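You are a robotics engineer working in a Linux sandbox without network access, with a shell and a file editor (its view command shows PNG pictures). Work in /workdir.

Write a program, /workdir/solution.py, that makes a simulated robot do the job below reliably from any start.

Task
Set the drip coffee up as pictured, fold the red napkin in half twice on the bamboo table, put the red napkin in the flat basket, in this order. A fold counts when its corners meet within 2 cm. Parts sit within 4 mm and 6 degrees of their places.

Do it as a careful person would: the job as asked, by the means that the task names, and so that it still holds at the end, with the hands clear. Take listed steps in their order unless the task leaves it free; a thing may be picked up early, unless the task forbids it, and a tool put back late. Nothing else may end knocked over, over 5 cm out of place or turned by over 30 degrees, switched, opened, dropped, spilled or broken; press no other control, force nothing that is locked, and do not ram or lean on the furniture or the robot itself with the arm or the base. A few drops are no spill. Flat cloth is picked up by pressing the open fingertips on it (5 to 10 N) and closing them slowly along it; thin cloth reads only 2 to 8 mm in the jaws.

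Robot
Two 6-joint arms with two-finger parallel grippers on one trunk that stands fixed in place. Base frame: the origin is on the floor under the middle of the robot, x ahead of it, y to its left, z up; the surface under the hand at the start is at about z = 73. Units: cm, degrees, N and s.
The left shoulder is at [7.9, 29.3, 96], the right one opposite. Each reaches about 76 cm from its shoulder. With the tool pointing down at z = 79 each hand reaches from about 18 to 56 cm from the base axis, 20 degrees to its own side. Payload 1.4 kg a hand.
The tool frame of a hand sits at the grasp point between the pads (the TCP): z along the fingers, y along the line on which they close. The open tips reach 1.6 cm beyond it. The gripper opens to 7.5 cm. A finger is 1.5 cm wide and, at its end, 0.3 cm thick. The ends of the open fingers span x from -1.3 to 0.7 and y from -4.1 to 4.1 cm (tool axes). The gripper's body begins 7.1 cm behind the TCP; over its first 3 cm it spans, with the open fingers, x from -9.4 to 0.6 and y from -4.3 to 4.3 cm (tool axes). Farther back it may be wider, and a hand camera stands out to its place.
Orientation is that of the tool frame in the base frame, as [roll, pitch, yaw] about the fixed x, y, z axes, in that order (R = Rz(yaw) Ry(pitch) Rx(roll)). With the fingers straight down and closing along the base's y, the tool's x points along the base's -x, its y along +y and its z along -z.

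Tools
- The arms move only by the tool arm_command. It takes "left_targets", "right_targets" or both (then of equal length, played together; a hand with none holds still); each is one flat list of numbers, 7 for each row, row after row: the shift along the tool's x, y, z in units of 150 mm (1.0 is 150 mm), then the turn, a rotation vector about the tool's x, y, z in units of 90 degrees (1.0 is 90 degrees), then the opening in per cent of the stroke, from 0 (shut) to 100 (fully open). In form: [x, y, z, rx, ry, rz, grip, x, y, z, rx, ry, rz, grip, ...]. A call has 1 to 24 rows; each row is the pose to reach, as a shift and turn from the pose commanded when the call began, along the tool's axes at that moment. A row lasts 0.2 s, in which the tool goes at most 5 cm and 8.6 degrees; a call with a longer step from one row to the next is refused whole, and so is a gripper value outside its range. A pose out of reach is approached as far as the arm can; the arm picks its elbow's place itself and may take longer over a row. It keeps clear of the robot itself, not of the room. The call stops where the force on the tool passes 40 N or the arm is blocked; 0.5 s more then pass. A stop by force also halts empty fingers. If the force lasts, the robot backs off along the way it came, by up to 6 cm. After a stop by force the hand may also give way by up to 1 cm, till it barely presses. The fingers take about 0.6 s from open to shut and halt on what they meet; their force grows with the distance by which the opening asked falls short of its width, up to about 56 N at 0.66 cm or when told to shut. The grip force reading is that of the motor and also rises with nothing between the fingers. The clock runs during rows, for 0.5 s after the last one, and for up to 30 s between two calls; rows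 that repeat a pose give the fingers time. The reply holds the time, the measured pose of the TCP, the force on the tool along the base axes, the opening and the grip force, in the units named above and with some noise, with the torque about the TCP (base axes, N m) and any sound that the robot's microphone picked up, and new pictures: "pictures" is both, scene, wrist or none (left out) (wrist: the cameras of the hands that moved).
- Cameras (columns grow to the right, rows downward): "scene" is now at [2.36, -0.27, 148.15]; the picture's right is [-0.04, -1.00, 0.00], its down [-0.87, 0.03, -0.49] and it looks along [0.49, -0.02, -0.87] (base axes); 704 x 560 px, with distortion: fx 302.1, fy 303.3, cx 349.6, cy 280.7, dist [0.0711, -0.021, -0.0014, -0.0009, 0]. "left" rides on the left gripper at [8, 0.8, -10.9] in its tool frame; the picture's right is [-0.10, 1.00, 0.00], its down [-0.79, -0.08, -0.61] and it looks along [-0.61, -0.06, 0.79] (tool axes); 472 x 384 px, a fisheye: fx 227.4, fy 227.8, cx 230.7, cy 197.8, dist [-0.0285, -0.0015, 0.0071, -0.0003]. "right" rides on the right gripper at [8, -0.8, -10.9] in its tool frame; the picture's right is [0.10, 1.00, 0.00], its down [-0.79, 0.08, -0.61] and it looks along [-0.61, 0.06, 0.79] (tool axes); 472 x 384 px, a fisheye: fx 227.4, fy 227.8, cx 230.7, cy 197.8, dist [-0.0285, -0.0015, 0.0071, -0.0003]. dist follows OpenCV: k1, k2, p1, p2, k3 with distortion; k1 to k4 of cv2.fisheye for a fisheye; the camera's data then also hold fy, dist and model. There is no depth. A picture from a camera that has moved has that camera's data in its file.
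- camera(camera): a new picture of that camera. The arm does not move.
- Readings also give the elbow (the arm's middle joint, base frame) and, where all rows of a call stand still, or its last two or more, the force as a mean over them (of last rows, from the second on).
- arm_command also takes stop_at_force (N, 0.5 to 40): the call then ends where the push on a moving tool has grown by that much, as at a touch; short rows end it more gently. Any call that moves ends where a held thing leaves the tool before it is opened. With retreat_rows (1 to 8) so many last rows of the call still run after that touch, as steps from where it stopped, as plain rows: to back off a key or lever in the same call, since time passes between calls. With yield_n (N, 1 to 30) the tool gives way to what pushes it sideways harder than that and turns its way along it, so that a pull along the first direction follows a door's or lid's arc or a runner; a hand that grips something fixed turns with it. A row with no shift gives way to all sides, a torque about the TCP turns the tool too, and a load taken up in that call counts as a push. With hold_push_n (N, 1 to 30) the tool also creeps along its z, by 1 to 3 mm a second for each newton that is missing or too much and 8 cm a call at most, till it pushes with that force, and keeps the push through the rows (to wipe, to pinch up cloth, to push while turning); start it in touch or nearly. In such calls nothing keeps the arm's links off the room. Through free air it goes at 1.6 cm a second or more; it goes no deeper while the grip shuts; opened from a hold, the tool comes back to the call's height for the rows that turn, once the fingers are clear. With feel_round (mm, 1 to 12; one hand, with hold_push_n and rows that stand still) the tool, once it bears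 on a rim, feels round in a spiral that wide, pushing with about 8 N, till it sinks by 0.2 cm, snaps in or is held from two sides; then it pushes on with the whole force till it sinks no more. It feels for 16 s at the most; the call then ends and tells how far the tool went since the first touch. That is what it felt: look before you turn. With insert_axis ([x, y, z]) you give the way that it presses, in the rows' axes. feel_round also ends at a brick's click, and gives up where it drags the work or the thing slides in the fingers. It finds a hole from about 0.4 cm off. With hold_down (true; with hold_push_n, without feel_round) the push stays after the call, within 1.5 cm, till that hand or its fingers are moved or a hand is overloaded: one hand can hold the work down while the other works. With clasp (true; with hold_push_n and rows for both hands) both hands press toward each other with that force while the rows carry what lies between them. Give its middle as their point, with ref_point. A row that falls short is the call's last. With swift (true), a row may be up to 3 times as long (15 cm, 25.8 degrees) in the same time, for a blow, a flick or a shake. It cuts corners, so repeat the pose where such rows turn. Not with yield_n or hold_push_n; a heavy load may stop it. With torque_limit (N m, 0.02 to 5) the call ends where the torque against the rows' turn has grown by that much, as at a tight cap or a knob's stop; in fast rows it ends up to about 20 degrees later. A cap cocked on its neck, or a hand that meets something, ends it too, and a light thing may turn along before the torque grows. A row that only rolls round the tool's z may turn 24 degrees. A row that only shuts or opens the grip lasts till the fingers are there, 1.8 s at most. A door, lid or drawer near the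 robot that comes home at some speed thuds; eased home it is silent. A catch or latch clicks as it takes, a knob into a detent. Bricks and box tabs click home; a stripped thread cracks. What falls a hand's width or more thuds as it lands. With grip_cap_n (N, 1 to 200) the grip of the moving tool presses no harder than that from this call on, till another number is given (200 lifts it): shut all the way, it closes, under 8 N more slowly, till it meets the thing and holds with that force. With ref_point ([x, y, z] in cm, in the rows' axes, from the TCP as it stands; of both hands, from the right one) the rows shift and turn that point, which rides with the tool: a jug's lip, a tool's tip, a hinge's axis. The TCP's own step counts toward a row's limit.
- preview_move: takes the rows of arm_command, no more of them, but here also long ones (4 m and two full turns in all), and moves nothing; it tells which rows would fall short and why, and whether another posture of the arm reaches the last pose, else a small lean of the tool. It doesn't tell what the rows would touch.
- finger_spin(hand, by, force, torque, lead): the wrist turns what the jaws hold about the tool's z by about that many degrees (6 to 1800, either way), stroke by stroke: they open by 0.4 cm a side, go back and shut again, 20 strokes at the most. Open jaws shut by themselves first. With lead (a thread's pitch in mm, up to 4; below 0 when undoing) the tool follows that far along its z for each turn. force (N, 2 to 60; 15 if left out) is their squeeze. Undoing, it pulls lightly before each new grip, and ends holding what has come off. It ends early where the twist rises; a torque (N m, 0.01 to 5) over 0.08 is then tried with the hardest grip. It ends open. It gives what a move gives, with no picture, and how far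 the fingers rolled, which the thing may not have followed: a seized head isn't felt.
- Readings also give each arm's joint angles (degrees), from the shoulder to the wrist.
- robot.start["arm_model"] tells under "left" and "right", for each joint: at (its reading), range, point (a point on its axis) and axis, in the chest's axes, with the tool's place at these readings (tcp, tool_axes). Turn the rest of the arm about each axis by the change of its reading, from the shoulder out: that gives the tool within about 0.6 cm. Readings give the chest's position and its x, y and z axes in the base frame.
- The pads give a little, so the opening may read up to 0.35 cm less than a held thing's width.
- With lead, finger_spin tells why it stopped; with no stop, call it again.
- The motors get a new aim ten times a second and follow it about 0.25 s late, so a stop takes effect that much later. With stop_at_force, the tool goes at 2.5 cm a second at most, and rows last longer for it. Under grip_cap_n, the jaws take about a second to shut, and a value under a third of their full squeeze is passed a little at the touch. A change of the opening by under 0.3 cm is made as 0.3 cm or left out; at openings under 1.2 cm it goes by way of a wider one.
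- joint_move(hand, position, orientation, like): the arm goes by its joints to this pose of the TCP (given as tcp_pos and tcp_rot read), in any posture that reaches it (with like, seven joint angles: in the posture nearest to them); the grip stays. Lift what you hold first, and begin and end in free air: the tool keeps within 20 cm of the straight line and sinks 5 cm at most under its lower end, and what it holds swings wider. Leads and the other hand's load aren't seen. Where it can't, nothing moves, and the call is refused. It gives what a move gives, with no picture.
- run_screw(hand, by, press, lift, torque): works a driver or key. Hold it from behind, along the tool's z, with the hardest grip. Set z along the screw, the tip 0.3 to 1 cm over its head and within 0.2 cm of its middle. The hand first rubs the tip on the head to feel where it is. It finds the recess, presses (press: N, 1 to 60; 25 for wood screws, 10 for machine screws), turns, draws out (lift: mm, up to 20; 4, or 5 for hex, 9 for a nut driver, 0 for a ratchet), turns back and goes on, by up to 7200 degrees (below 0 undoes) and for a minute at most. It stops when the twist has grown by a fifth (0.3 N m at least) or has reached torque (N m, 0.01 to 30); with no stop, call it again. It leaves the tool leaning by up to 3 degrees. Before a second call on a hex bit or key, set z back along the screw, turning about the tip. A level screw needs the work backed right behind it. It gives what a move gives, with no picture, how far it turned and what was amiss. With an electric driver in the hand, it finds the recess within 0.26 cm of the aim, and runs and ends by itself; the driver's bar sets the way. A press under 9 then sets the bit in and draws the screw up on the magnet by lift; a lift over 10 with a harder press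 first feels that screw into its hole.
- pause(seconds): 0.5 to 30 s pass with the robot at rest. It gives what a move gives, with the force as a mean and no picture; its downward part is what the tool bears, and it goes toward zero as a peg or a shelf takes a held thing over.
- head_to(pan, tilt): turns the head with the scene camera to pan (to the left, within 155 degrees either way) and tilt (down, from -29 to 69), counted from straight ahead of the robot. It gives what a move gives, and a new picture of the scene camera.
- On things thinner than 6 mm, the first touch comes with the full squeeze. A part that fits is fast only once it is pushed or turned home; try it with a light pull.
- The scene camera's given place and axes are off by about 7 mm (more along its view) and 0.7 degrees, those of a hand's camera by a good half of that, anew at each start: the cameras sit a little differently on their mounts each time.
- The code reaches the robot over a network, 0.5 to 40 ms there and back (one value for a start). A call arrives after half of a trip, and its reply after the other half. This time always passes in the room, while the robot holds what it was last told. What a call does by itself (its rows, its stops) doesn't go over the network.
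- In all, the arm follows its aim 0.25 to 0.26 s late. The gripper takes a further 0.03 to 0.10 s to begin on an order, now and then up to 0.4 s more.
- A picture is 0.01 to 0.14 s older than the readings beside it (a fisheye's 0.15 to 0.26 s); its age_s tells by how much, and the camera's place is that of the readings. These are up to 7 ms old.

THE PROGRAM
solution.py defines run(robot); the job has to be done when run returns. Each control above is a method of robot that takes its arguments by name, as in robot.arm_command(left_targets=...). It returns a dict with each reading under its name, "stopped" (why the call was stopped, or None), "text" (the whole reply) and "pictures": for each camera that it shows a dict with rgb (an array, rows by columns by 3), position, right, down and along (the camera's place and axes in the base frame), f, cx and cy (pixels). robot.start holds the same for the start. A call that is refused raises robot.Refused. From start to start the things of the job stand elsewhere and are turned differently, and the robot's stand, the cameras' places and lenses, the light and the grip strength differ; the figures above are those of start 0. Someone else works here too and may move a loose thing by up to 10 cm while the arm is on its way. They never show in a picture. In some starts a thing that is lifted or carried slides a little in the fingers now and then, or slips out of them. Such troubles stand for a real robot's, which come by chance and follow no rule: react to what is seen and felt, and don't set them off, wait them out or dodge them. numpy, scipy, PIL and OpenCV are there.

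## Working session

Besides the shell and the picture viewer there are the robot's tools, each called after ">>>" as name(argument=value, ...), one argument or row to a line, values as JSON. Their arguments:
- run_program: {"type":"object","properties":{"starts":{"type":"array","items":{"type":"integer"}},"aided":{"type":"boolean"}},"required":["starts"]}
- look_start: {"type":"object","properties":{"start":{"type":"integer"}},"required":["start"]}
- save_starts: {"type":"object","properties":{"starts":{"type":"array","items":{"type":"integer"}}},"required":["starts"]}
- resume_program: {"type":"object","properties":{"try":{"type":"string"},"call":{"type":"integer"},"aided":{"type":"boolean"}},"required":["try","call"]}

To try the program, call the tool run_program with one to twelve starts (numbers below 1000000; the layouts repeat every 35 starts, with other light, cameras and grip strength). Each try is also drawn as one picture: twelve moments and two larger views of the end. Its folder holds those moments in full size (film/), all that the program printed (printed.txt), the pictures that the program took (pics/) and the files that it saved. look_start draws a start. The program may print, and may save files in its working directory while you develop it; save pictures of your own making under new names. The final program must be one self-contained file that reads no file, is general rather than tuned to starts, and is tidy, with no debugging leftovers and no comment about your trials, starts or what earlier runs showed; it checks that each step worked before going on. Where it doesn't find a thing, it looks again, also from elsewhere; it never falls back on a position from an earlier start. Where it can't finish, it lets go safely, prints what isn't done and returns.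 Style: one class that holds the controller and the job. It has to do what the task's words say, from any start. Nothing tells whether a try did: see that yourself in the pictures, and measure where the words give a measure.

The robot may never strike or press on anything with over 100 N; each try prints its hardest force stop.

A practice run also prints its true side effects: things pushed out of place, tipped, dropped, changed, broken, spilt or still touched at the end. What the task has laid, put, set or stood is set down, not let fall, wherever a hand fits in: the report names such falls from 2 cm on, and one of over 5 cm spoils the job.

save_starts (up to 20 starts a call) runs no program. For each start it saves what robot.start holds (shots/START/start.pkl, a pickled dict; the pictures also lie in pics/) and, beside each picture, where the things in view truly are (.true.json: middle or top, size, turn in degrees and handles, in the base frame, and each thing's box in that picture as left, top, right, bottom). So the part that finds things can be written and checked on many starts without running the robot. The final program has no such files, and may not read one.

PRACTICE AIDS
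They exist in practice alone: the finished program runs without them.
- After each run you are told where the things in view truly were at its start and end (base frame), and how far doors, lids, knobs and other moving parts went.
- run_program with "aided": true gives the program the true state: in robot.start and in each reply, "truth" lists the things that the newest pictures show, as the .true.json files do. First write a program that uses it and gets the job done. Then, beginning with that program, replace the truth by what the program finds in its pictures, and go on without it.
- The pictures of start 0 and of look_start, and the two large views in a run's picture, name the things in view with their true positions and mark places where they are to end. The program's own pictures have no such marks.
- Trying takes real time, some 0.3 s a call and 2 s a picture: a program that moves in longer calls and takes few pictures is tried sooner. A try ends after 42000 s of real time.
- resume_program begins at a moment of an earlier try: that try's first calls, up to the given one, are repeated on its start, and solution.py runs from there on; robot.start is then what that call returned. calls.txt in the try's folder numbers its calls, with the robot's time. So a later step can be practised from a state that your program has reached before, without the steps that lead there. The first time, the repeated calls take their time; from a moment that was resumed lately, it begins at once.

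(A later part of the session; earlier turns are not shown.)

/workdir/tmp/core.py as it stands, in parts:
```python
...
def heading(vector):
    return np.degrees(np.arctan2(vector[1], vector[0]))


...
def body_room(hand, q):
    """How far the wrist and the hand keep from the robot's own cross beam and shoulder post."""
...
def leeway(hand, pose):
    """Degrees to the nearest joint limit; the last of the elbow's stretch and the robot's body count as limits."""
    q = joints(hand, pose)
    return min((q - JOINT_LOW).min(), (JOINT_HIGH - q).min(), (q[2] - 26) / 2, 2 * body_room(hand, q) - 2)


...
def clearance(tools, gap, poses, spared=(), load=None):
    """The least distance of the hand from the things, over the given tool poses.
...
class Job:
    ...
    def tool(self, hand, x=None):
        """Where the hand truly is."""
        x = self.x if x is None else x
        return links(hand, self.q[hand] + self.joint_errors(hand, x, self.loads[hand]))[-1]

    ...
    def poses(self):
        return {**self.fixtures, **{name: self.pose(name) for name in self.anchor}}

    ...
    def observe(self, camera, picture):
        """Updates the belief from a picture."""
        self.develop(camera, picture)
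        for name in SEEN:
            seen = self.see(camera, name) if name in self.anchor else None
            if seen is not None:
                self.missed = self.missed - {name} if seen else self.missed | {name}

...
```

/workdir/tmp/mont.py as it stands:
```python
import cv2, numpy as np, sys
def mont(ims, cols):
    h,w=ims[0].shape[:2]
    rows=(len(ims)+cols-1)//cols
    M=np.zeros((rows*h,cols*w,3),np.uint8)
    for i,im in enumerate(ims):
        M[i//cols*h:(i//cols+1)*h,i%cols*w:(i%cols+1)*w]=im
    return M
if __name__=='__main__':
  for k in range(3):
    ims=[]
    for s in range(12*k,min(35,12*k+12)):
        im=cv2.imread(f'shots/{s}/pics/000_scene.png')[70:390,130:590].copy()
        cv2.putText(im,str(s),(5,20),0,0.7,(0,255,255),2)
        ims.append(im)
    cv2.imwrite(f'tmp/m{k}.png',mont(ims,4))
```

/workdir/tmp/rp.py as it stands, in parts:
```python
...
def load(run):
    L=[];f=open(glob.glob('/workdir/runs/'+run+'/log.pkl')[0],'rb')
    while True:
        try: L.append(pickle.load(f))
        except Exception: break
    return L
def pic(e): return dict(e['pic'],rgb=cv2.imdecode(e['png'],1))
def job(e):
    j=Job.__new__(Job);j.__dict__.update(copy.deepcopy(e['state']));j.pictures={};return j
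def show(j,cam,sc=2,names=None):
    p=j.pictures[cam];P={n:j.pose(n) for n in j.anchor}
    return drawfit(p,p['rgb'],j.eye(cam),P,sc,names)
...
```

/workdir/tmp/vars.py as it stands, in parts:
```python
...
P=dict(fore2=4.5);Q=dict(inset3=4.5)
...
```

View /workdir/tmp/a.png

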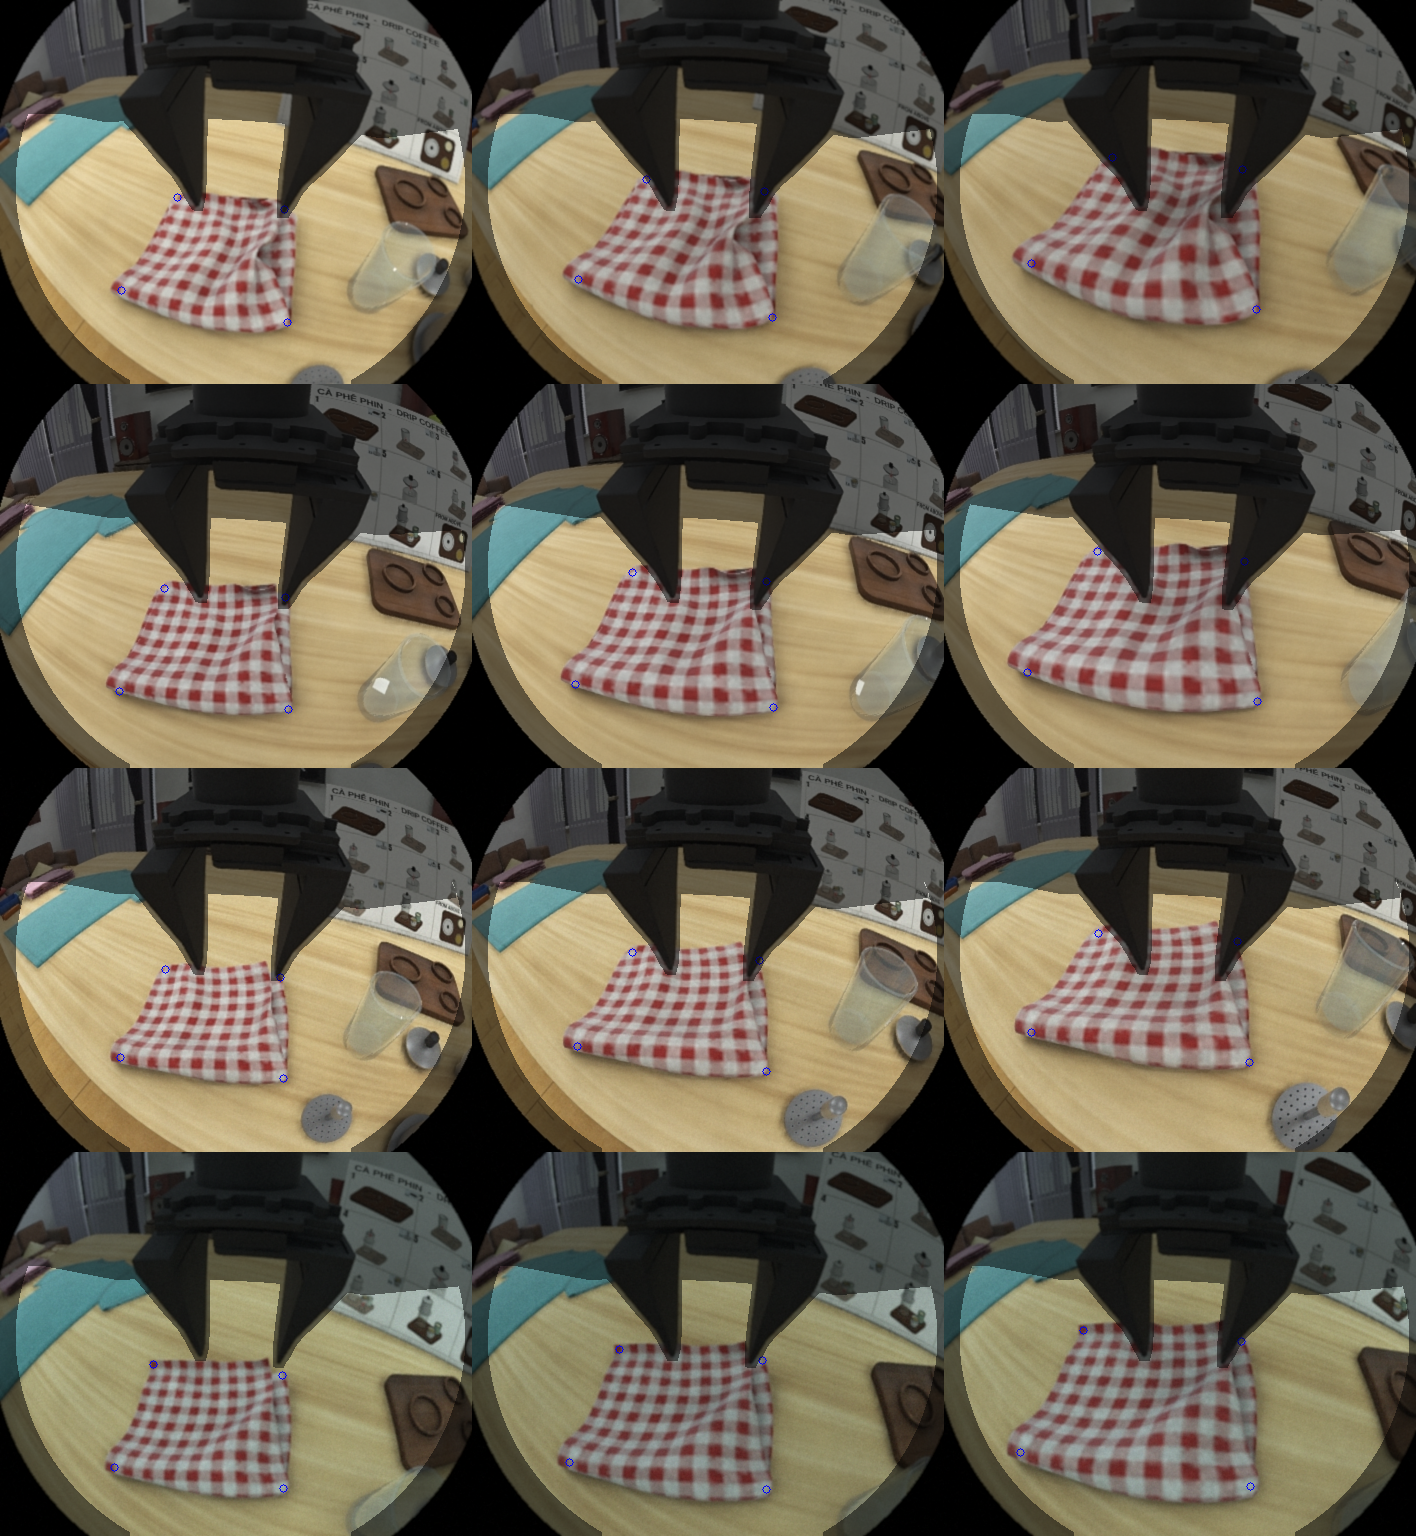

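```bash
cd /workdir/runs && grep -n -m1 -B6 -A6 ">> the server" 036_start724/out.txt | cut -c1-220; echo ----; grep -n -m1 -B12 -A14 ">> the tumbler" 036_start718/out.txt | cut -c1-220; echo ---; grep -n -m1 -B14 -A1 ">> the tea" 036_start723/out.txt | cut -c1-200
```

```text
2-#1 t4 w9 begin>find_napkin>survey>park>travel l 16 [21.9  40.85 99.97] lag [-0.13 -0.12 -0.04] F [-1.1, -0.9, -0.7] gap 7.5 0.0 
3-#2 t7 w15 begin>find_napkin>survey>park>travel r 11 [ 22.02 -40.98 100.14] lag [-0.02 -0.03  0.13] F [0.2, 0.3, 0.6] gap 7.5 0.0 
4-  obs0 s  
5-#4 t15 w41 make_room>slide_server>grasp>travel r 1 [ 22.04 -40.95 100.13] lag [-0.01  0.02 -0.  ] F [0.0, 0.6, 0.5] gap 7.5 0.0 
6-  obs1 r  ser!48/54 bas:89  | tumbler off [-15.21   4.89  -1.19] tilt 0.0 ERR [ 0.39 -0.22 -0.04] ttilt 0
7-#6 t21 w59 make_room>slide_server>grasp>travel r 28 [ 63.62 -24.35  80.86] lag [-0.1  -0.06  0.19] F [-1.0, -0.4, 0.3] gap 6.3 0.2 
8:>> the server has been moved
9-#8 t28 w75 survey>park>travel r 25 [ 22.25 -40.9   99.92] lag [ 0.18  0.05 -0.09] F [0.5, -0.9, -0.1] gap 6.3 0.1 
10-  obs2 s  ser:93 phi:80 lid:100 tea:82 pre:81 pot:63 tum:43 bas:96  | tumbler off [-15.43   4.94  -1.19] tilt 0.1 ERR [ 0.17 -0.17 -0.04] ttilt 0
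11-  obs3 r  ser!52/56 bas:80  | tumbler off [-15.43   4.94  -1.19] tilt 0.1 ERR [ 0.17 -0.17 -0.04] ttilt 0
12-#11 t39 w104 make_room>slide_server>grasp>travel r 27 [ 63.22 -24.7   80.1 ] lag [-0.16 -0.09  0.14] F [-1.2, 0.1, -0.2] gap 6.3 0.0 
13->> the server has been moved
14-#13 t45 w118 survey>park>travel r 25 [ 22.35 -40.85 100.02] lag [0.28 0.09 0.01] F [0.6, 1.2, 0.6] gap 6.3 0.0 
----
19-  obs5 s  ser:100 phi:78 lid:98 tea:82 pre:84 pot:63 tum!35/43 bas:93  | tumbler off [-12.43   5.69  -1.2 ] tilt 0.1 ERR [-0.18  0.16 -0.05] ttilt 0
20-  obs6 r  ser:96 lid:88 tum:73  | tumbler off [-12.14   5.75  -1.19] tilt 0.1 ERR [ 0.13  0.21 -0.05] ttilt 0
21-#18 t55 w183 take>grasp>travel r 29 [51.73 -0.8  85.84] lag [0.26 0.13 0.47] F [1.6, 0.5, 0.2] gap 7.51 0.1 
22-  obs7 r  ser:94 lid:88 pre:100 tum:66  | tumbler off [-12.15   5.75  -1.19] tilt 0.1 ERR [ 0.12  0.21 -0.04] ttilt 0
23-#19 t57 w189 take>grasp r 9 [51.76 -0.82 80.21] lag [0.1  0.07 0.24] F [0.0, -0.4, 0.2] gap 7.51 0.0 
24-  obs8 r  ser:90 lid:88 pre:100 tum:62  | tumbler off [-12.16   5.76  -1.19] tilt 0.1 ERR [ 0.11  0.21 -0.04] ttilt 0
25-#20 t58 w193 take>grasp>nudge r 3 [51.6  -0.75 79.82] lag [0.1  0.15 0.33] F [-0.1, -0.1, -0.1] gap 7.51 0.1 
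26-#21 t60 w196 take>grasp>fingers r 4 [51.57 -0.77 79.73] lag [0.08 0.15 0.24] F [-0.3, 0.1, 0.5] gap 5.99 0.1 
27-#22 t61 w200 take>grasp>fingers r 3 [51.56 -0.77 79.69] lag [0.09 0.16 0.22] F [-1.1, -0.3, 0.0] gap 5.35 30.7 
28-  obs9 r  ser:94 lid:86 pre:93 tum:67  | tumbler off [-13.2    5.19  -0.49] tilt 2.3 ERR [ 0.1   0.23 -0.05] ttilt 2
29-#23 t63 w207 take r 7 [50.87 -1.26 80.45] lag [-0.65 -0.49 -1.22] F [0.0, -0.1, -1.4] gap 5.35 30.8 
30-#24 t67 w223 set_down>travel r 16 [57.06 -3.64 83.69] lag [0. 0. 0.] F [1.7, 0.6, 0.4] gap 0.0 0.1 stopped in row 9 (right hand): the held thing left the tool; the commanded pose is now the
31:>> the tumbler slipped out of the fingers
32-#25 t68 w229 release>fingers r 5 [57.06 -3.65 83.72] lag [ 0.   -0.01  0.02] F [-1.1, -1.3, -0.6] gap 2.0 0.1 
33-#26 t70 w232 release>withdraw r 5 [55.99 -4.15 86.32] lag [ 0.05  0.07 -0.35] F [-0.2, -0.6, -0.8] gap 2.0 0.0 
34-#27 t72 w235 survey>park>travel r 7 [ 55.82  -4.21 100.14] lag [-0.13 -0.07  0.11] F [-2.0, -1.2, -1.9] gap 2.0 0.1 
35-#29 t77 w246 survey>park>travel r 19 [ 22.04 -41.    99.85] lag [ 0.02 -0.01 -0.15] F [1.2, -0.3, -0.1] gap 2.0 0.1 
36-  obs10 s  ser:99 phi:77 lid:98 tea:80 pre:84 pot:65 tum!11/19 bas:92  | tumbler off [-6.88  2.89 -1.18] tilt 0.1 ERR [  4.9  -21.95   1.26] ttilt 87
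37-#31 t80 w254 survey>park>travel l 5 [19.33 45.7  99.8 ] lag [-0.15 -0.27 -0.2 ] F [-1.2, -0.9, -0.1] gap 7.51 0.1 
38-#32 t82 w256 survey>park>travel r 5 [ 19.68 -45.85  99.86] lag [ 0.19  0.11 -0.14] F [-0.2, 0.8, -1.1] gap 2.0 0.1 
39-  obs11 s  ser:100 phi:77 lid:94 tea:82 pre:83 pot:65 tum!13/11 bas:93  | tumbler off [-6.87  2.9  -1.18] tilt 0.1 ERR [  4.9  -21.94   1.27] ttilt 87
40-#34 t85 w264 survey>park>travel l 5 [18.06 48.77 99.88] lag [ 0.07 -0.23 -0.12] F [1.4, 1.0, 0.6] gap 7.51 0.1 
41-#35 t86 w267 survey>park>travel r 5 [ 18.03 -48.98  99.97] lag [ 0.03  0.02 -0.04] F [-1.2, 0.9, -1.4] gap 2.0 0.0 
42-  obs12 s  ser:98 phi:78 lid:96 tea:80 pre:84 pot:65 tum!10/11 bas:87  | tumbler off [-6.84  2.89 -1.18] tilt 0.1 ERR [  4.93 -21.95   1.27] ttilt 87
43-  obs13 r  ser:96 phi:80 lid:85 tea:73 pre:94 pot:47 tum!14/21 bas:96  | tumbler off [-6.83  2.93 -1.18] tilt 0.1 ERR [  4.93 -21.91   1.27] ttilt 87
44-#37 t91 w279 survey>travel r 15 [ 27.88 -34.94  96.48] lag [ 0.11 -0.03  0.35] F [-0.6, 0.4, -0.4] gap 2.0 0.1 
45-  obs14 r  phi:96 tea:71 pre:100 pot:56 bas:79  | tumbler off [-6.84  2.92 -1.18] tilt 0.1 ERR [  4.93 -21.92   1.27] ttilt 87
---
243-  obs106 r  ser:95 phi:86 tea:75 bas:53  | tea off [-16.23  -3.75  -1.14] tilt 0.3 ERR [ 0.09 -0.08 -0.01] ttilt 0
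244-#143 t371 w1292 take>grasp>travel r 20 [ 43.7  -31.57  82.19] lag [ 0.11 -0.08  0.2 ] F [-0.3, 0.2, -0.9] gap 6.77 0.1 
245-  obs107 r  tea:68 bas:72  | tea off [-16.23  -3.74  -1.14] tilt 0.3 ERR [ 0.09 -0.07 -0.01] ttilt 0
246-#144 t373 w1304 take>grasp r 9 [ 44.52 -31.61  78.27] lag [0.94 0.08 0.97] F [-0.8, 0.5, 2.5] gap 6.78 0.3 
247-  obs108 r  tea:68 bas:64  | tea off [-16.22  -3.73  -1.14] tilt 0.3 ERR [ 0.09 -0.07 -0.01] ttilt 0
248-#145 t375 w1313 take>grasp>nudge r 6 [ 44.25 -31.49  78.13] lag [1.41 0.17 0.95] F [-0.5, -0.5, 4.5] gap 6.78 0.1 
249-  obs109 r  tea:64 bas:67  | tea off [-16.22  -3.73  -1.14] tilt 0.3 ERR [ 0.09 -0.07 -0.01] ttilt 0
250-#146 t376 w1319 take>grasp>nudge r 3 [ 44.29 -31.49  78.11] lag [1.59 0.23 1.07] F [-0.7, -0.9, 3.4] gap 6.78 0.1 
251-  obs110 r  tea:66 bas:67  | tea off [-16.22  -3.73  -1.14] tilt 0.3 ERR [ 0.1  -0.06 -0.01] ttilt 0
252-#147 t378 w1326 take>grasp>nudge r 3 [ 44.29 -31.49  78.11] lag [1.6  0.29 1.1 ] F [0.1, 0.6, 3.7] gap 6.78 0.0 
253-  obs111 r  tea:62 bas:67  | tea off [-16.22  -3.73  -1.14] tilt 0.3 ERR [ 0.1  -0.06 -0.01] ttilt 0
254-#148 t379 w1333 take>grasp>nudge r 3 [ 44.28 -31.49  78.11] lag [1.59 0.32 1.1 ] F [0.9, -0.1, 4.2] gap 6.78 0.1 
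255-  obs112 r  tea:66 bas:64  | tea off [-16.22  -3.73  -1.14] tilt 0.3 ERR [ 0.1  -0.06 -0.01] ttilt 0
256-#149 t380 w1340 take>grasp>nudge r 3 [ 44.28 -31.52  78.1 ] lag [1.58 0.29 1.09] F [-0.4, 0.0, 4.2] gap 6.78 0.2 
257:>> the tea is not between the fingers
258-#150 t385 w1353 survey>park>travel r 21 [ 22.24 -41.06  99.87] lag [ 0.24 -0.06 -0.1 ] F [-0.2, 0.8, 0.1] gap 6.77 0.0 
```

```bash
cd /workdir && cat src/40_plan.py
```

```text
# ---------------------------------------------------------------- room to move

# The coffee in the card's order: each part's support, its height on it, and how deep it dips in.
STACKING = {'tumbler': ('server', BOARD, 0.7), 'phin': ('tumbler', 7.25, 0.55), 'press': ('phin', 1.95, 4.15),
            'lid': ('phin', 5.4, 0.7), 'pot': ('server', BOARD, 0.7), 'tea': ('server', BOARD, 0.7)}
# How each part is held: its width in the jaws and the height of the fingertips on it.
GRIPS = {'tumbler': (5.5, 5.2), 'phin': (5.4, 3.5), 'press': (1.2, 2.7), 'lid': (1.45, 1.8),
         'pot': (4.1, 2.3), 'tea': (4.6, 2.3)}
PAD = np.array([-0.35, 0, 0.9])
TIPS = np.array([0.2, 0, TIP])
GRIP_FORCE = 35
LEANS = range(10, 57, 4)
# Flat things as rounded boxes: corner radius, bottom, top and half the straight lengths.
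SLABS = {'server': [(2.07, 0, RING_TOP, 6.4, 4.7)], 'basket': [(1.5, 0, 2.4, 8.5, 8.5)],
         'napkin': [(0.1, 0, 0.1, 15, 15)], 'card': [(0.1, 0, 31, 5, 28)], 'table': [(0.1, -30, 0, 200, 200)]}
CARD = shift(8.3) @ turn(1, 28) @ shift(5)  # it leans back, close behind the server
HAND_BALLS = np.array([[x, y, -8.6, 1.3] for x in (-0.6, -4.4, -8.2) for y in (-3.9, 0, 3.9)]
                      + [[-4.4, 0, z, 3.3] for z in (-12, -17, -22)]
                      + [[8.7, 0.8, -12.2, 2.3], [8.7, -0.8, -12.2, 2.3], [5, 0, -13, 1.3], [2, 0, -13, 1.3]])
FINGER_BALLS = np.array([[0.7 - r - share * (2 - 2 * r + 0.86 * (TIP - z)), r, z, r] for share in (0, 0.5, 1)
                         for z, r in ((1.4, 0.2), (0, 0.3), (-1.5, 0.45), (-3, 0.75), (-4.5, 1.1), (-6, 1.3))])


def opening(width):
    return min(width + 2.2, STROKE)


def seat(name, poses):
    support, height, _ = STACKING[name]
    return poses[support] @ shift(*SEATS.get(name, (0, 0))[:2], height)


def supports(name):
    return {STACKING[name][0]} | supports(STACKING[name][0]) if name in STACKING else set()


def grip_pose(name, foot, yaw, lean):
    """The tool's pose for holding a part that stands upright at foot."""
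    pose = tool_pose([0, 0, 0], yaw, lean)
    axis, lowest = carry(pose, PAD), carry(pose, [0.5, 0, TIP])
    return shift(*(foot - [axis[0], axis[1], lowest[2] - GRIPS[name][1]])) @ pose


def tips_pose(spot, yaw, lean, roll=0.0):
    """The tool's pose with its fingertips at a spot; a roll tilts it sideways."""
    return shift(*spot) @ turn(2, yaw) @ turn(0, roll) @ turn(1, 180 - lean) @ shift(*-TIPS)


def distance(balls, name, pose):
    """The least distance of balls (x, y, z, radius in the last axis) from a thing."""
    points = carry(invert(pose), balls[..., :3])
    least = np.inf
    for radius, bottom, top, *straight in BODIES.get(name) or SLABS[name]:
        out = norm(np.maximum(abs(points[..., :2]) - (straight or 0), 0), axis=-1) - radius
        up = np.maximum(points[..., 2] - top, bottom - points[..., 2])
        gap = np.hypot(np.maximum(out, 0), np.maximum(up, 0)) + np.minimum(np.maximum(out, up), 0)
        least = min(least, (gap - balls[..., 3]).min())
    return least


def clearance(tools, gap, poses, spared=(), load=None):
    """The least distance of the hand from the things, over the given tool poses.

    load is a held part's name and pose in the tool. It and the fingers' ends may touch the spared things.
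    """
    fingers = np.vstack([(FINGER_BALLS + [0, gap / 2, 0, 0]) * [1, side, 1, 1] for side in (1, -1)])
    ends, body = fingers[fingers[:, 2] > -2], np.vstack([fingers[fingers[:, 2] <= -2], HAND_BALLS])
    if load:
        rim = [[r * np.cos(a), r * np.sin(a), z] for r, bottom, top in BODIES[load[0]] for z in (bottom, top)
               for a in np.arange(10) * np.pi / 5]
        ends = np.vstack([ends, np.column_stack([carry(load[1], rim), np.zeros(len(rim))])])
    balls = np.vstack([body, ends])
    balls = np.array([np.column_stack([carry(tool, balls[:, :3]), balls[:, 3]]) for tool in tools])
    return min(distance(balls[:, :len(body)] if name in spared else balls, name, pose)
               for name, pose in poses.items() if not (load and name == load[0]))


def outward(hand, point):
    """The level direction from a shoulder to a point."""
    way = np.array([point[0] - 6, point[1] + 30 * SIDE[hand], 0])
    return way / norm(way)


def best_yaw(hand, name, foot, lean, poses, spared, rise):
    """The merit and the yaw of the best way to come down on a part's place by rise."""
    options = [(-np.inf, 0.0)]
    for swing in range(-90, 91, 10):
        yaw = heading(outward(hand, foot)) + swing
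        tools = [shift(z=z) @ grip_pose(name, foot, yaw, lean) for z in (0, rise / 2, rise)]
        slack = min(leeway(hand, tools[0]), leeway(hand, tools[2]))
        if slack > 2:
            room = clearance(tools, opening(GRIPS[name][0]), poses, spared)
            merit = min(room, 1.2) * 2 + min(room, 3) * 0.3 + min(slack, 10) / 8 - abs(swing) / 150
            options.append((merit - 10 * (room < 0.4), yaw))
    return max(options)


def plan_part(name, poses, foot, leans=LEANS):
    """The best merit, hand, lean, and yaws for taking a part and setting it at foot; the merit is over 0 if it can be done."""
    others = {other: pose for other, pose in poses.items() if other != name}
    plans = []
    for hand, lean in itertools.product(SIDE, leans):
        down, yaw_down = best_yaw(hand, name, foot, lean, others, supports(name), STACKING[name][2] + 1)
        if down > -5:
            up, yaw_up = best_yaw(hand, name, poses[name][:3, 3], lean, others, supports(name), 4)
            plans.append((min(up, down) + 0.2 * max(up, down) - abs(lean) / 50, hand, lean, yaw_up, yaw_down))
    return max(plans, default=(-np.inf, None, 0, 0, 0))


def seating_merit(poses):
    """The merit of the hardest place to come down on, when the parts are set up in their order."""
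    poses, merits = dict(poses), []
    for name in STACKING:
        del poses[name]
        merits.append(max(best_yaw(hand, name, seat(name, poses)[:3, 3], lean, poses, supports(name), 2)[0]
                          for hand, lean in itertools.product(SIDE, LEANS)))
        poses[name] = seat(name, poses)
    return min(merits)


def free_spots(poses, cloth, edge):
    """Spots on the table within easy reach that keep off the things and the cloth, the roomiest first."""
    spots = np.array(list(itertools.product(np.arange(max(edge + 5, 30), 53, 2), range(-40, 10, 2), [TABLE])))
    rooms = [min(norm(cloth - spot, axis=1).min(), distance(np.append(spot, 5), 'server', poses['server']),
                 *(distance(np.append(spot, 0), name, pose) for name, pose in poses.items() if name in RINGS)) for spot in spots]
    return [spots[i] for i in np.argsort(rooms)[::-1] if rooms[i] > 4.5]


def plan_aside(name, poses, cloth, edge):
    """A free spot for a part, and the hand, lean and yaws for bringing it there."""
    others = {other: pose for other, pose in poses.items() if other != name}
    for foot in free_spots(others, cloth, edge)[:5]:
        merit, *plan = plan_part(name, poses, foot, range(-22, 57, 8))
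        if merit > 0:
            return foot, *plan
    raise RuntimeError(f'there is no room to handle the {name}')


def ring_grip(way, poses):
    """The merit, hand, width and pose in the server's frame of the best grip round a ring for sliding it along way."""
    grips = [(-np.inf,)]
    for (x, y, radius), hand, lean, swing in itertools.product(SEATS.values(), SIDE, range(16, 53, 6), range(-80, 81, 10)):
        foot, width = carry(way[0], [x, y, BOARD + 0.1]), 2 * (radius + RING_WALL)
        grip = invert(way[0]) @ tips_pose(foot, heading(outward(hand, foot)) + swing, lean)
        slack = min(leeway(hand, pose @ grip) for pose in way[::2])
        if slack > 3:
            room = clearance([pose @ grip for pose in way], opening(width), poses, ['server'])
            grips.append((min(room, 1.2) - 0.7 - 10 * (room < 0.7) + min(slack, 10) / 20 - lean / 200, hand, width, grip))
    return max(grips, key=lambda grip: grip[0])


def plan_slide(poses, cloth, wanted):
    """A short way for the empty server to where its seating merit is over wanted, and a grip for it; or None."""
    outline = np.array([[x, y, 1] for x in np.linspace(-6.4, 6.4, 7) for y in np.linspace(-4.7, 4.7, 4)])
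    others, ways = {name: pose for name, pose in poses.items() if name not in ('server', 'table')}, []
    for x, y, angle in itertools.product(range(-8, 1), range(-6, 7, 3), range(-78, 79, 13)):
        way = [shift(x * share, y * share) @ poses['server'] @ turn(2, angle * share) for share in np.linspace(0, 1, 5)]
        balls = np.array([np.column_stack([carry(pose, outline), np.full(len(outline), 2.07)]) for pose in way])
        if all(distance(balls[1:], name, pose) > min(1.0, distance(balls[0], name, pose)) for name, pose in others.items()) \
                and distance(np.column_stack([cloth, np.ones(len(cloth))]), 'server', way[-1]) > 0:
            big, pot, tea = (norm(carry(way[-1], [*ring[:2], 0])[:2] - [6, -30]) for ring in SEATS.values())
            effort = 0.4 * np.hypot(x, y) + abs(angle) / 15 + 3 * (np.hypot(x, y) > 4.5 or abs(angle) > 30)
            ways.append((max(2 * max(pot + 1, tea - 1) - big, 64) + effort, len(ways), way))
    for _, _, way in sorted(ways)[:6]:
        if seating_merit({**poses, 'server': way[-1]}) > wanted:
            merit, *grip = ring_grip(way, poses)
            if merit > 0:
                return way, *grip
    return None


def steps_between(start, end, stride, angle):
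    change = untwist(invert(start) @ end)
    return int(np.ceil(max(norm(change[:3]) / stride, norm(change[3:]) / angle, 1e-6)))


def plan_route(hand, hands, goal, gap, poses, spared=(), load=None):
    """Waypoints that rise, cross and come down, as low as the things allow; and their clearance."""
    def raised(pose, height, back):
        low, out = pose[2, 3], outward(hand, pose[:3, 3])
        pose = shift(*-back * out) @ shift(z=max(height - low, 0)) @ pose
        for _ in range(20):
            q = joints(hand, pose)
            step = (float(body_room(hand, q) < 2.5) - (q[2] < 30)) * out - [0, 0, q[3] > 85 and pose[2, 3] > low + 1]
            if not step.any():
                break
            pose = shift(*step) @ pose
        return pose

    def apart(tools):
        return min(room_between({**hands, hand: tool}) for tool in tools)

    start = hands[hand]
    wanted = min(2.5, clearance([start, goal], gap, poses, spared, load) - 0.1)
    lowest, routes = max(start[2, 3], goal[2, 3]), []
    for height, (back, aside) in itertools.product(np.arange(lowest, max(lowest + 5, 103), 2), ((0, 0), (5, 0), (10, 0), (0, 10))):
        way = [start, raised(start, height, 0), raised(shift(y=-aside * SIDE[hand]) @ goal, height, back), goal]
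        if back or aside:
            way.insert(3, raised(goal, min(height, goal[2, 3] + 4), 0))
        tools = [blend(a, b, share) for a, b in zip(way, way[1:])
                 for share in np.linspace(0, 1, steps_between(a, b, 1.5, 6) + 1)[1:]]
        over = [tool for tool in tools if min(norm((tool - end)[:2, 3]) for end in (start, goal)) > 1.5]
        room = min(clearance(tools, gap, poses, spared, load) - wanted,
                   clearance(over, gap, poses, (), load) - min(wanted, 1.5) if over else 0)
        room += min(0, min(leeway(hand, tool) for tool in tools) - 0.5)
        room += min(0, apart(tools[::2]) - min(2.5, apart([start, goal]) - 0.2))
        routes.append((room, way[1:]))
        if room >= 0:
            break
    room, way = max(routes, key=lambda route: route[0])
    return way, room + wanted
```

```bash
cd /workdir/tmp && python3 - <<'E'
from rp import *
L=load('036_start723');ims=[]
for i in (106,109):
    e=L[i];j=job(e);T=j.tool('right');P={k:v for k,v in j.poses().items()}
    print(T[:3,3],'lean',np.degrees(np.arccos(-T[2,2])),'yaw',heading(T[:2,2]),{k:round(clearance([T],6.8,{k:v}),1) for k,v in P.items()},'lee',leeway('right',T),j.q['right'],body_room('right',j.q['right']))
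    ims.append(pic(e)['rgb'][::-1,::-1,::-1])
L=load('036_start724');e=L[1];j=job(e);j.observe('right',pic(e));ims.append(show(j,'right',1,['server'])[::-1,::-1])
cv2.imwrite('a.png',mont(ims,3))
E
grep -n "tea" ../runs/036_start723/out.txt | grep -n ">>" ; sed -n '262,300p' ../runs/036_start723/out.txt | grep "^#" | cut -c1-150
```

```text
[ 43.65 -31.58  82.06] lean 22.146684614344192 yaw 17.878751120997645 {'table': np.float64(7.4), 'card': np.float64(26.1), 'server': np.float64(6.5), 'phin': np.float64(2.3), 'lid': np.float64(2.0), 'tea': np.float64(3.4), 'press': np.float64(3.7), 'pot': np.float64(13.3), 'tumbler': np.float64(3.7), 'basket': np.float64(5.4)} lee 28.1474601998701 [ -3.82  23.03 114.93  20.44  82.14 -21.42] 15.535593922609548
[ 44.27 -31.53  78.09] lean 24.490635237997008 yaw 17.79244608494867 {'table': np.float64(3.4), 'card': np.float64(24.3), 'server': np.float64(2.6), 'phin': np.float64(1.3), 'lid': np.float64(1.1), 'tea': np.float64(1.0), 'press': np.float64(2.3), 'pot': np.float64(11.6), 'tumbler': np.float64(2.1), 'basket': np.float64(2.3)} lee 27.07577047072733 [ -4.13  28.54 118.94   8.87  81.27 -21.45] 14.921127621094508
89:257:>> the tea is not between the fingers
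98:274:>> the tea is not between the fingers
#153 t394 w1381 take>grasp r 9 [ 44.36 -31.7   78.23] lag [ 0.79 -0.06  0.92] F [-0.1, -0.1, 2.9] gap 6.78 0.2 
#154 t396 w1393 take>grasp>nudge r 6 [ 44.14 -31.59  78.09] lag [1.26 0.05 0.95] F [-1.2, -1.2, 3.8] gap 6.78 0.1 
#155 t397 w1401 take>grasp>nudge r 3 [ 44.16 -31.59  78.08] lag [1.45 0.09 1.09] F [-1.6, 0.3, 4.1] gap 6.78 0.1 
#156 t398 w1410 take>grasp>nudge r 3 [ 44.17 -31.59  78.07] lag [1.46 0.11 1.09] F [-1.2, -0.3, 3.7] gap 6.77 0.0 
#157 t400 w1418 take>grasp>nudge r 3 [ 44.16 -31.65  78.07] lag [1.44 0.07 1.09] F [0.0, -0.3, 3.7] gap 6.77 0.2 
#158 t401 w1427 take>grasp>nudge r 3 [ 44.16 -31.64  78.07] lag [1.44 0.06 1.1 ] F [-0.6, -0.1, 3.6] gap 6.77 0.1 
#159 t406 w1442 survey>park>travel r 21 [ 22.12 -41.08 100.02] lag [ 0.06 -0.16  0.06] F [0.7, -0.1, 0.8] gap 6.77 0.0 
#161 t413 w1465 set_aside>take>grasp>travel r 22 [ 43.42 -31.97  82.  ] lag [-0.04 -0.12  0.16] F [-0.1, -0.6, 0.5] gap 6.77 0.0 
#162 t415 w1471 set_aside>take>grasp r 9 [ 43.56 -31.75  77.38] lag [ 0.12 -0.12  0.12] F [-0.2, 0.7, -0.4] gap 6.77 0.1 
#163 t416 w1476 set_aside>take>grasp>nudge r 3 [ 43.46 -31.63  76.99] lag [ 0.1  -0.1   0.16] F [-0.3, 0.1, -0.6] gap 6.77 0.0 
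#164 t418 w1480 set_aside>take>grasp>fingers r 4 [ 43.42 -31.61  76.93] lag [ 0.06 -0.08  0.1 ] F [0.6, 0.4, 0.4] gap 5.07 0.1 
#165 t419 w1485 set_aside>take>grasp>fingers r 3 [ 43.41 -31.63  76.94] lag [ 0.04 -0.13  0.11] F [0.0, -0.4, 0.3] gap 4.58 31.1 
#166 t421 w1495 set_aside>take r 7 [ 42.96 -31.62  78.41] lag [-0.43  0.06 -0.51] F [-0.9, 0.6, -1.5] gap 4.58 31.6 
#167 t426 w1514 set_aside>stand>travel r 19 [ 32.88 -31.37  78.21] lag [-0.36 -0.01 -0.23] F [1.4, 0.1, -0.2] gap 4.58 30.8 
#168 t428 w1523 set_aside>stand>nudge r 6 [ 33.43 -31.46  77.26] lag [-0.11  0.    0.02] F [0.0, -0.7, -0.8] gap 4.58 30.8 
#169 t429 w1530 set_aside>stand>nudge r 3 [ 33.34 -31.43  77.03] lag [ 0.07 -0.    0.08] F [0.1, 0.7, 3.2] gap 4.58 31.4 
#170 t431 w1536 set_aside>stand>let_go>fingers r 5 [ 33.23 -31.44  76.91] lag [-0.05  0.01 -0.04] F [-0.3, 1.0, -0.2] gap 4.98 0.0 
#171 t433 w1541 set_aside>stand>let_go>fingers r 4 [ 33.25 -31.38  76.92] lag [-0.04  0.02 -0.03] F [0.0, 0.7, -0.3] gap 5.87 0.0 
#172 t435 w1548 set_aside>stand>let_go>withdraw r 7 [ 32.36 -30.56  80.53] lag [-0.18 -0.04 -0.27] F [0.5, 0.4, -0.4] gap 5.87 0.1 
#173 t437 w1556 take>grasp>travel r 7 [ 33.24 -31.5   81.88] lag [-0.1  -0.1  -0.01] F [-0.6, -0.7, -0.1] gap 6.77 0.1 
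```

View /workdir/tmp/a.png

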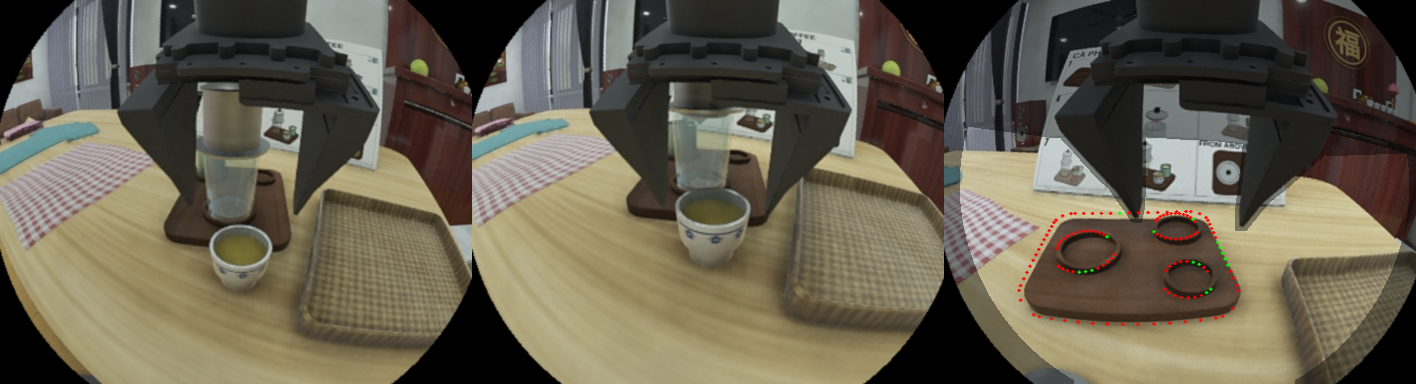

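```bash
cd /workdir; wc -l src/*.py; cat tmp/x2.py; cat tmp/vars.py; cat build.sh
```

```text
  159 src/10_geom.py
   80 src/20_shapes.py
  233 src/30_vision.py
   88 src/35_search.py
  213 src/40_plan.py
   76 src/45_cloth.py
  348 src/50_class.py
  165 src/60_coffee.py
  342 src/70_napkin.py
   58 src/80_run.py
 1762 total

import os
K=os.getcwd().split('start')[-1]
V=dict(levels=8,slack=.25,force=8,force2=6,share=.2,follow=.4,margin=3.7,gap1=5,deep1=3.5,up1=24,way1=((8,8.5),(2,5)),hold1=(5.0,3.5),inset1=(1.4,1.2),bias1=(.3,.85),low1=3,thick=.15,order2=[['right'],['left']],open1=3,fore1=.9,up2=13,up3=22,wait2=1.3,lean2=44,out2=(0,-.3),gap2=5,deep2=3.3,inset2=(2.0,1.6),far=47,over2=0,low2=1.6,way2=((-7,6.5),(-3,2.6)),open2=3,fore2=3.2,smooth=('left',),behind=5.8,past=.6,inset4=.3,lean4=4,roll4=2.5,inset3=7,reach3=49,end3=-4.5,iron=1,z3=2.5,z4=4.5,low3=2.3,speed3=1.5,deep3=7.2,gap3=5,coffee=1,cap=950)
V.update(VARS.get(int(K.split('_')[0]),{}))
def tc(s): return np.array(s.truth['red napkin']['own_corners'])
_obs=Dbg.observe
def obs(s,c,p):
    r=_obs(s,c,p)
    if 'red napkin' in s.truth and 'tea' in s.placed:
        C=tc(s);s.P('    NAP',s.nobs-1,c[0],*(C-[0,0,73]),s.truth['red napkin'].get('lies_open'))
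    return r
Dbg.observe=obs
def spot(s,hand,frame,side,within):
    f=Job.spot_corner(s,hand,frame,side,within);s.P('    hem',hand[0],within,'from',frame[:2,3],'by',f);return f
Dbg.spot_corner=spot
def pressed(s,frames,held,deep,force):
    Job.pressed(s,frames,held,deep,force)
    for h,f in frames.items():
        t=invert(f)@s.tool(h);s.P('@ pressed',h[0],'obs',s.nobs-1,'miss',held[h]-deep[h],'z %.2f'%carry(t,TIPS)[2],'roll %.1f'%(np.degrees(t[2,1])*np.sign(t[0,1])),s.tilts.get(h))
Dbg.pressed=pressed
Dbg.levelled=lambda s,w,g,r:s.P('@ level',*['%s %.2f F%.0f>%.1f'%(h[0],s.lever(h,w[h])/g*2,s.reading[h+'_force'][2],r[h]) for h in r])
_att=Job.attempt
def att(s,step,*a):
    if step.__name__=='begin': s.P(VARS.get(int(K.split('_')[0])))
    if not V['coffee'] and step.__name__ in('place','make_room'):
        if a: s.placed.append(a[0]);s.put(a[0],seat(a[0],s.poses()),[0]*6)
        return True
    r=_att(s,step,*a)
    if not r: s.P('FAILED',step.__name__,*a)
    if a==('tea',): s.P('COFFEE DONE at call',s.n);pickle.dump(s.state(),open('coffee.pkl','wb'))
    if not r and step.__name__ in('place','make_room'):
        with contextlib.suppress(RuntimeError): s.release()
        if a: s.placed.append(a[0]);s.missed.discard(a[0])
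        return True
    return r
Dbg.attempt=att
_note=Dbg.note
def note(s,r):
    _note(s,r)
    if r['clock']>(V['cap'] if V['coffee'] else 340): raise KeyboardInterrupt('cap')
Dbg.note=note
if not V['coffee']:
    def see(s,c,name): return None if name in s.placed else _see(s,c,name)
    _see=Dbg.see;Dbg.see=see

A=dict(coffee=0)
B=dict(coffee=0,low1=2,way1=((8,6.5),(3,3.2)))
C=dict(coffee=0,low1=2,way1=((8,6.5),(3,3.2)),up1=10,hold1=(5.4,3.5))
P=dict(fore2=4.5);Q=dict(inset3=4.5)
VARS={735:A,736:B|P,737:B|Q,741:C|P,744:A|P|Q,747:A|Q,751:B,752:C|Q,756:C,758:A|P,740:B|P|Q,742:C|P|Q}
#!/bin/bash
cd /workdir; cat src/[0-9]*.py > tmp/core.py
cp tmp/core.py solution.py; for f in "$@"; do cat tmp/$f.py >> solution.py; done
python3 -c "import ast;ast.parse(open('/workdir/solution.py').read())"
```

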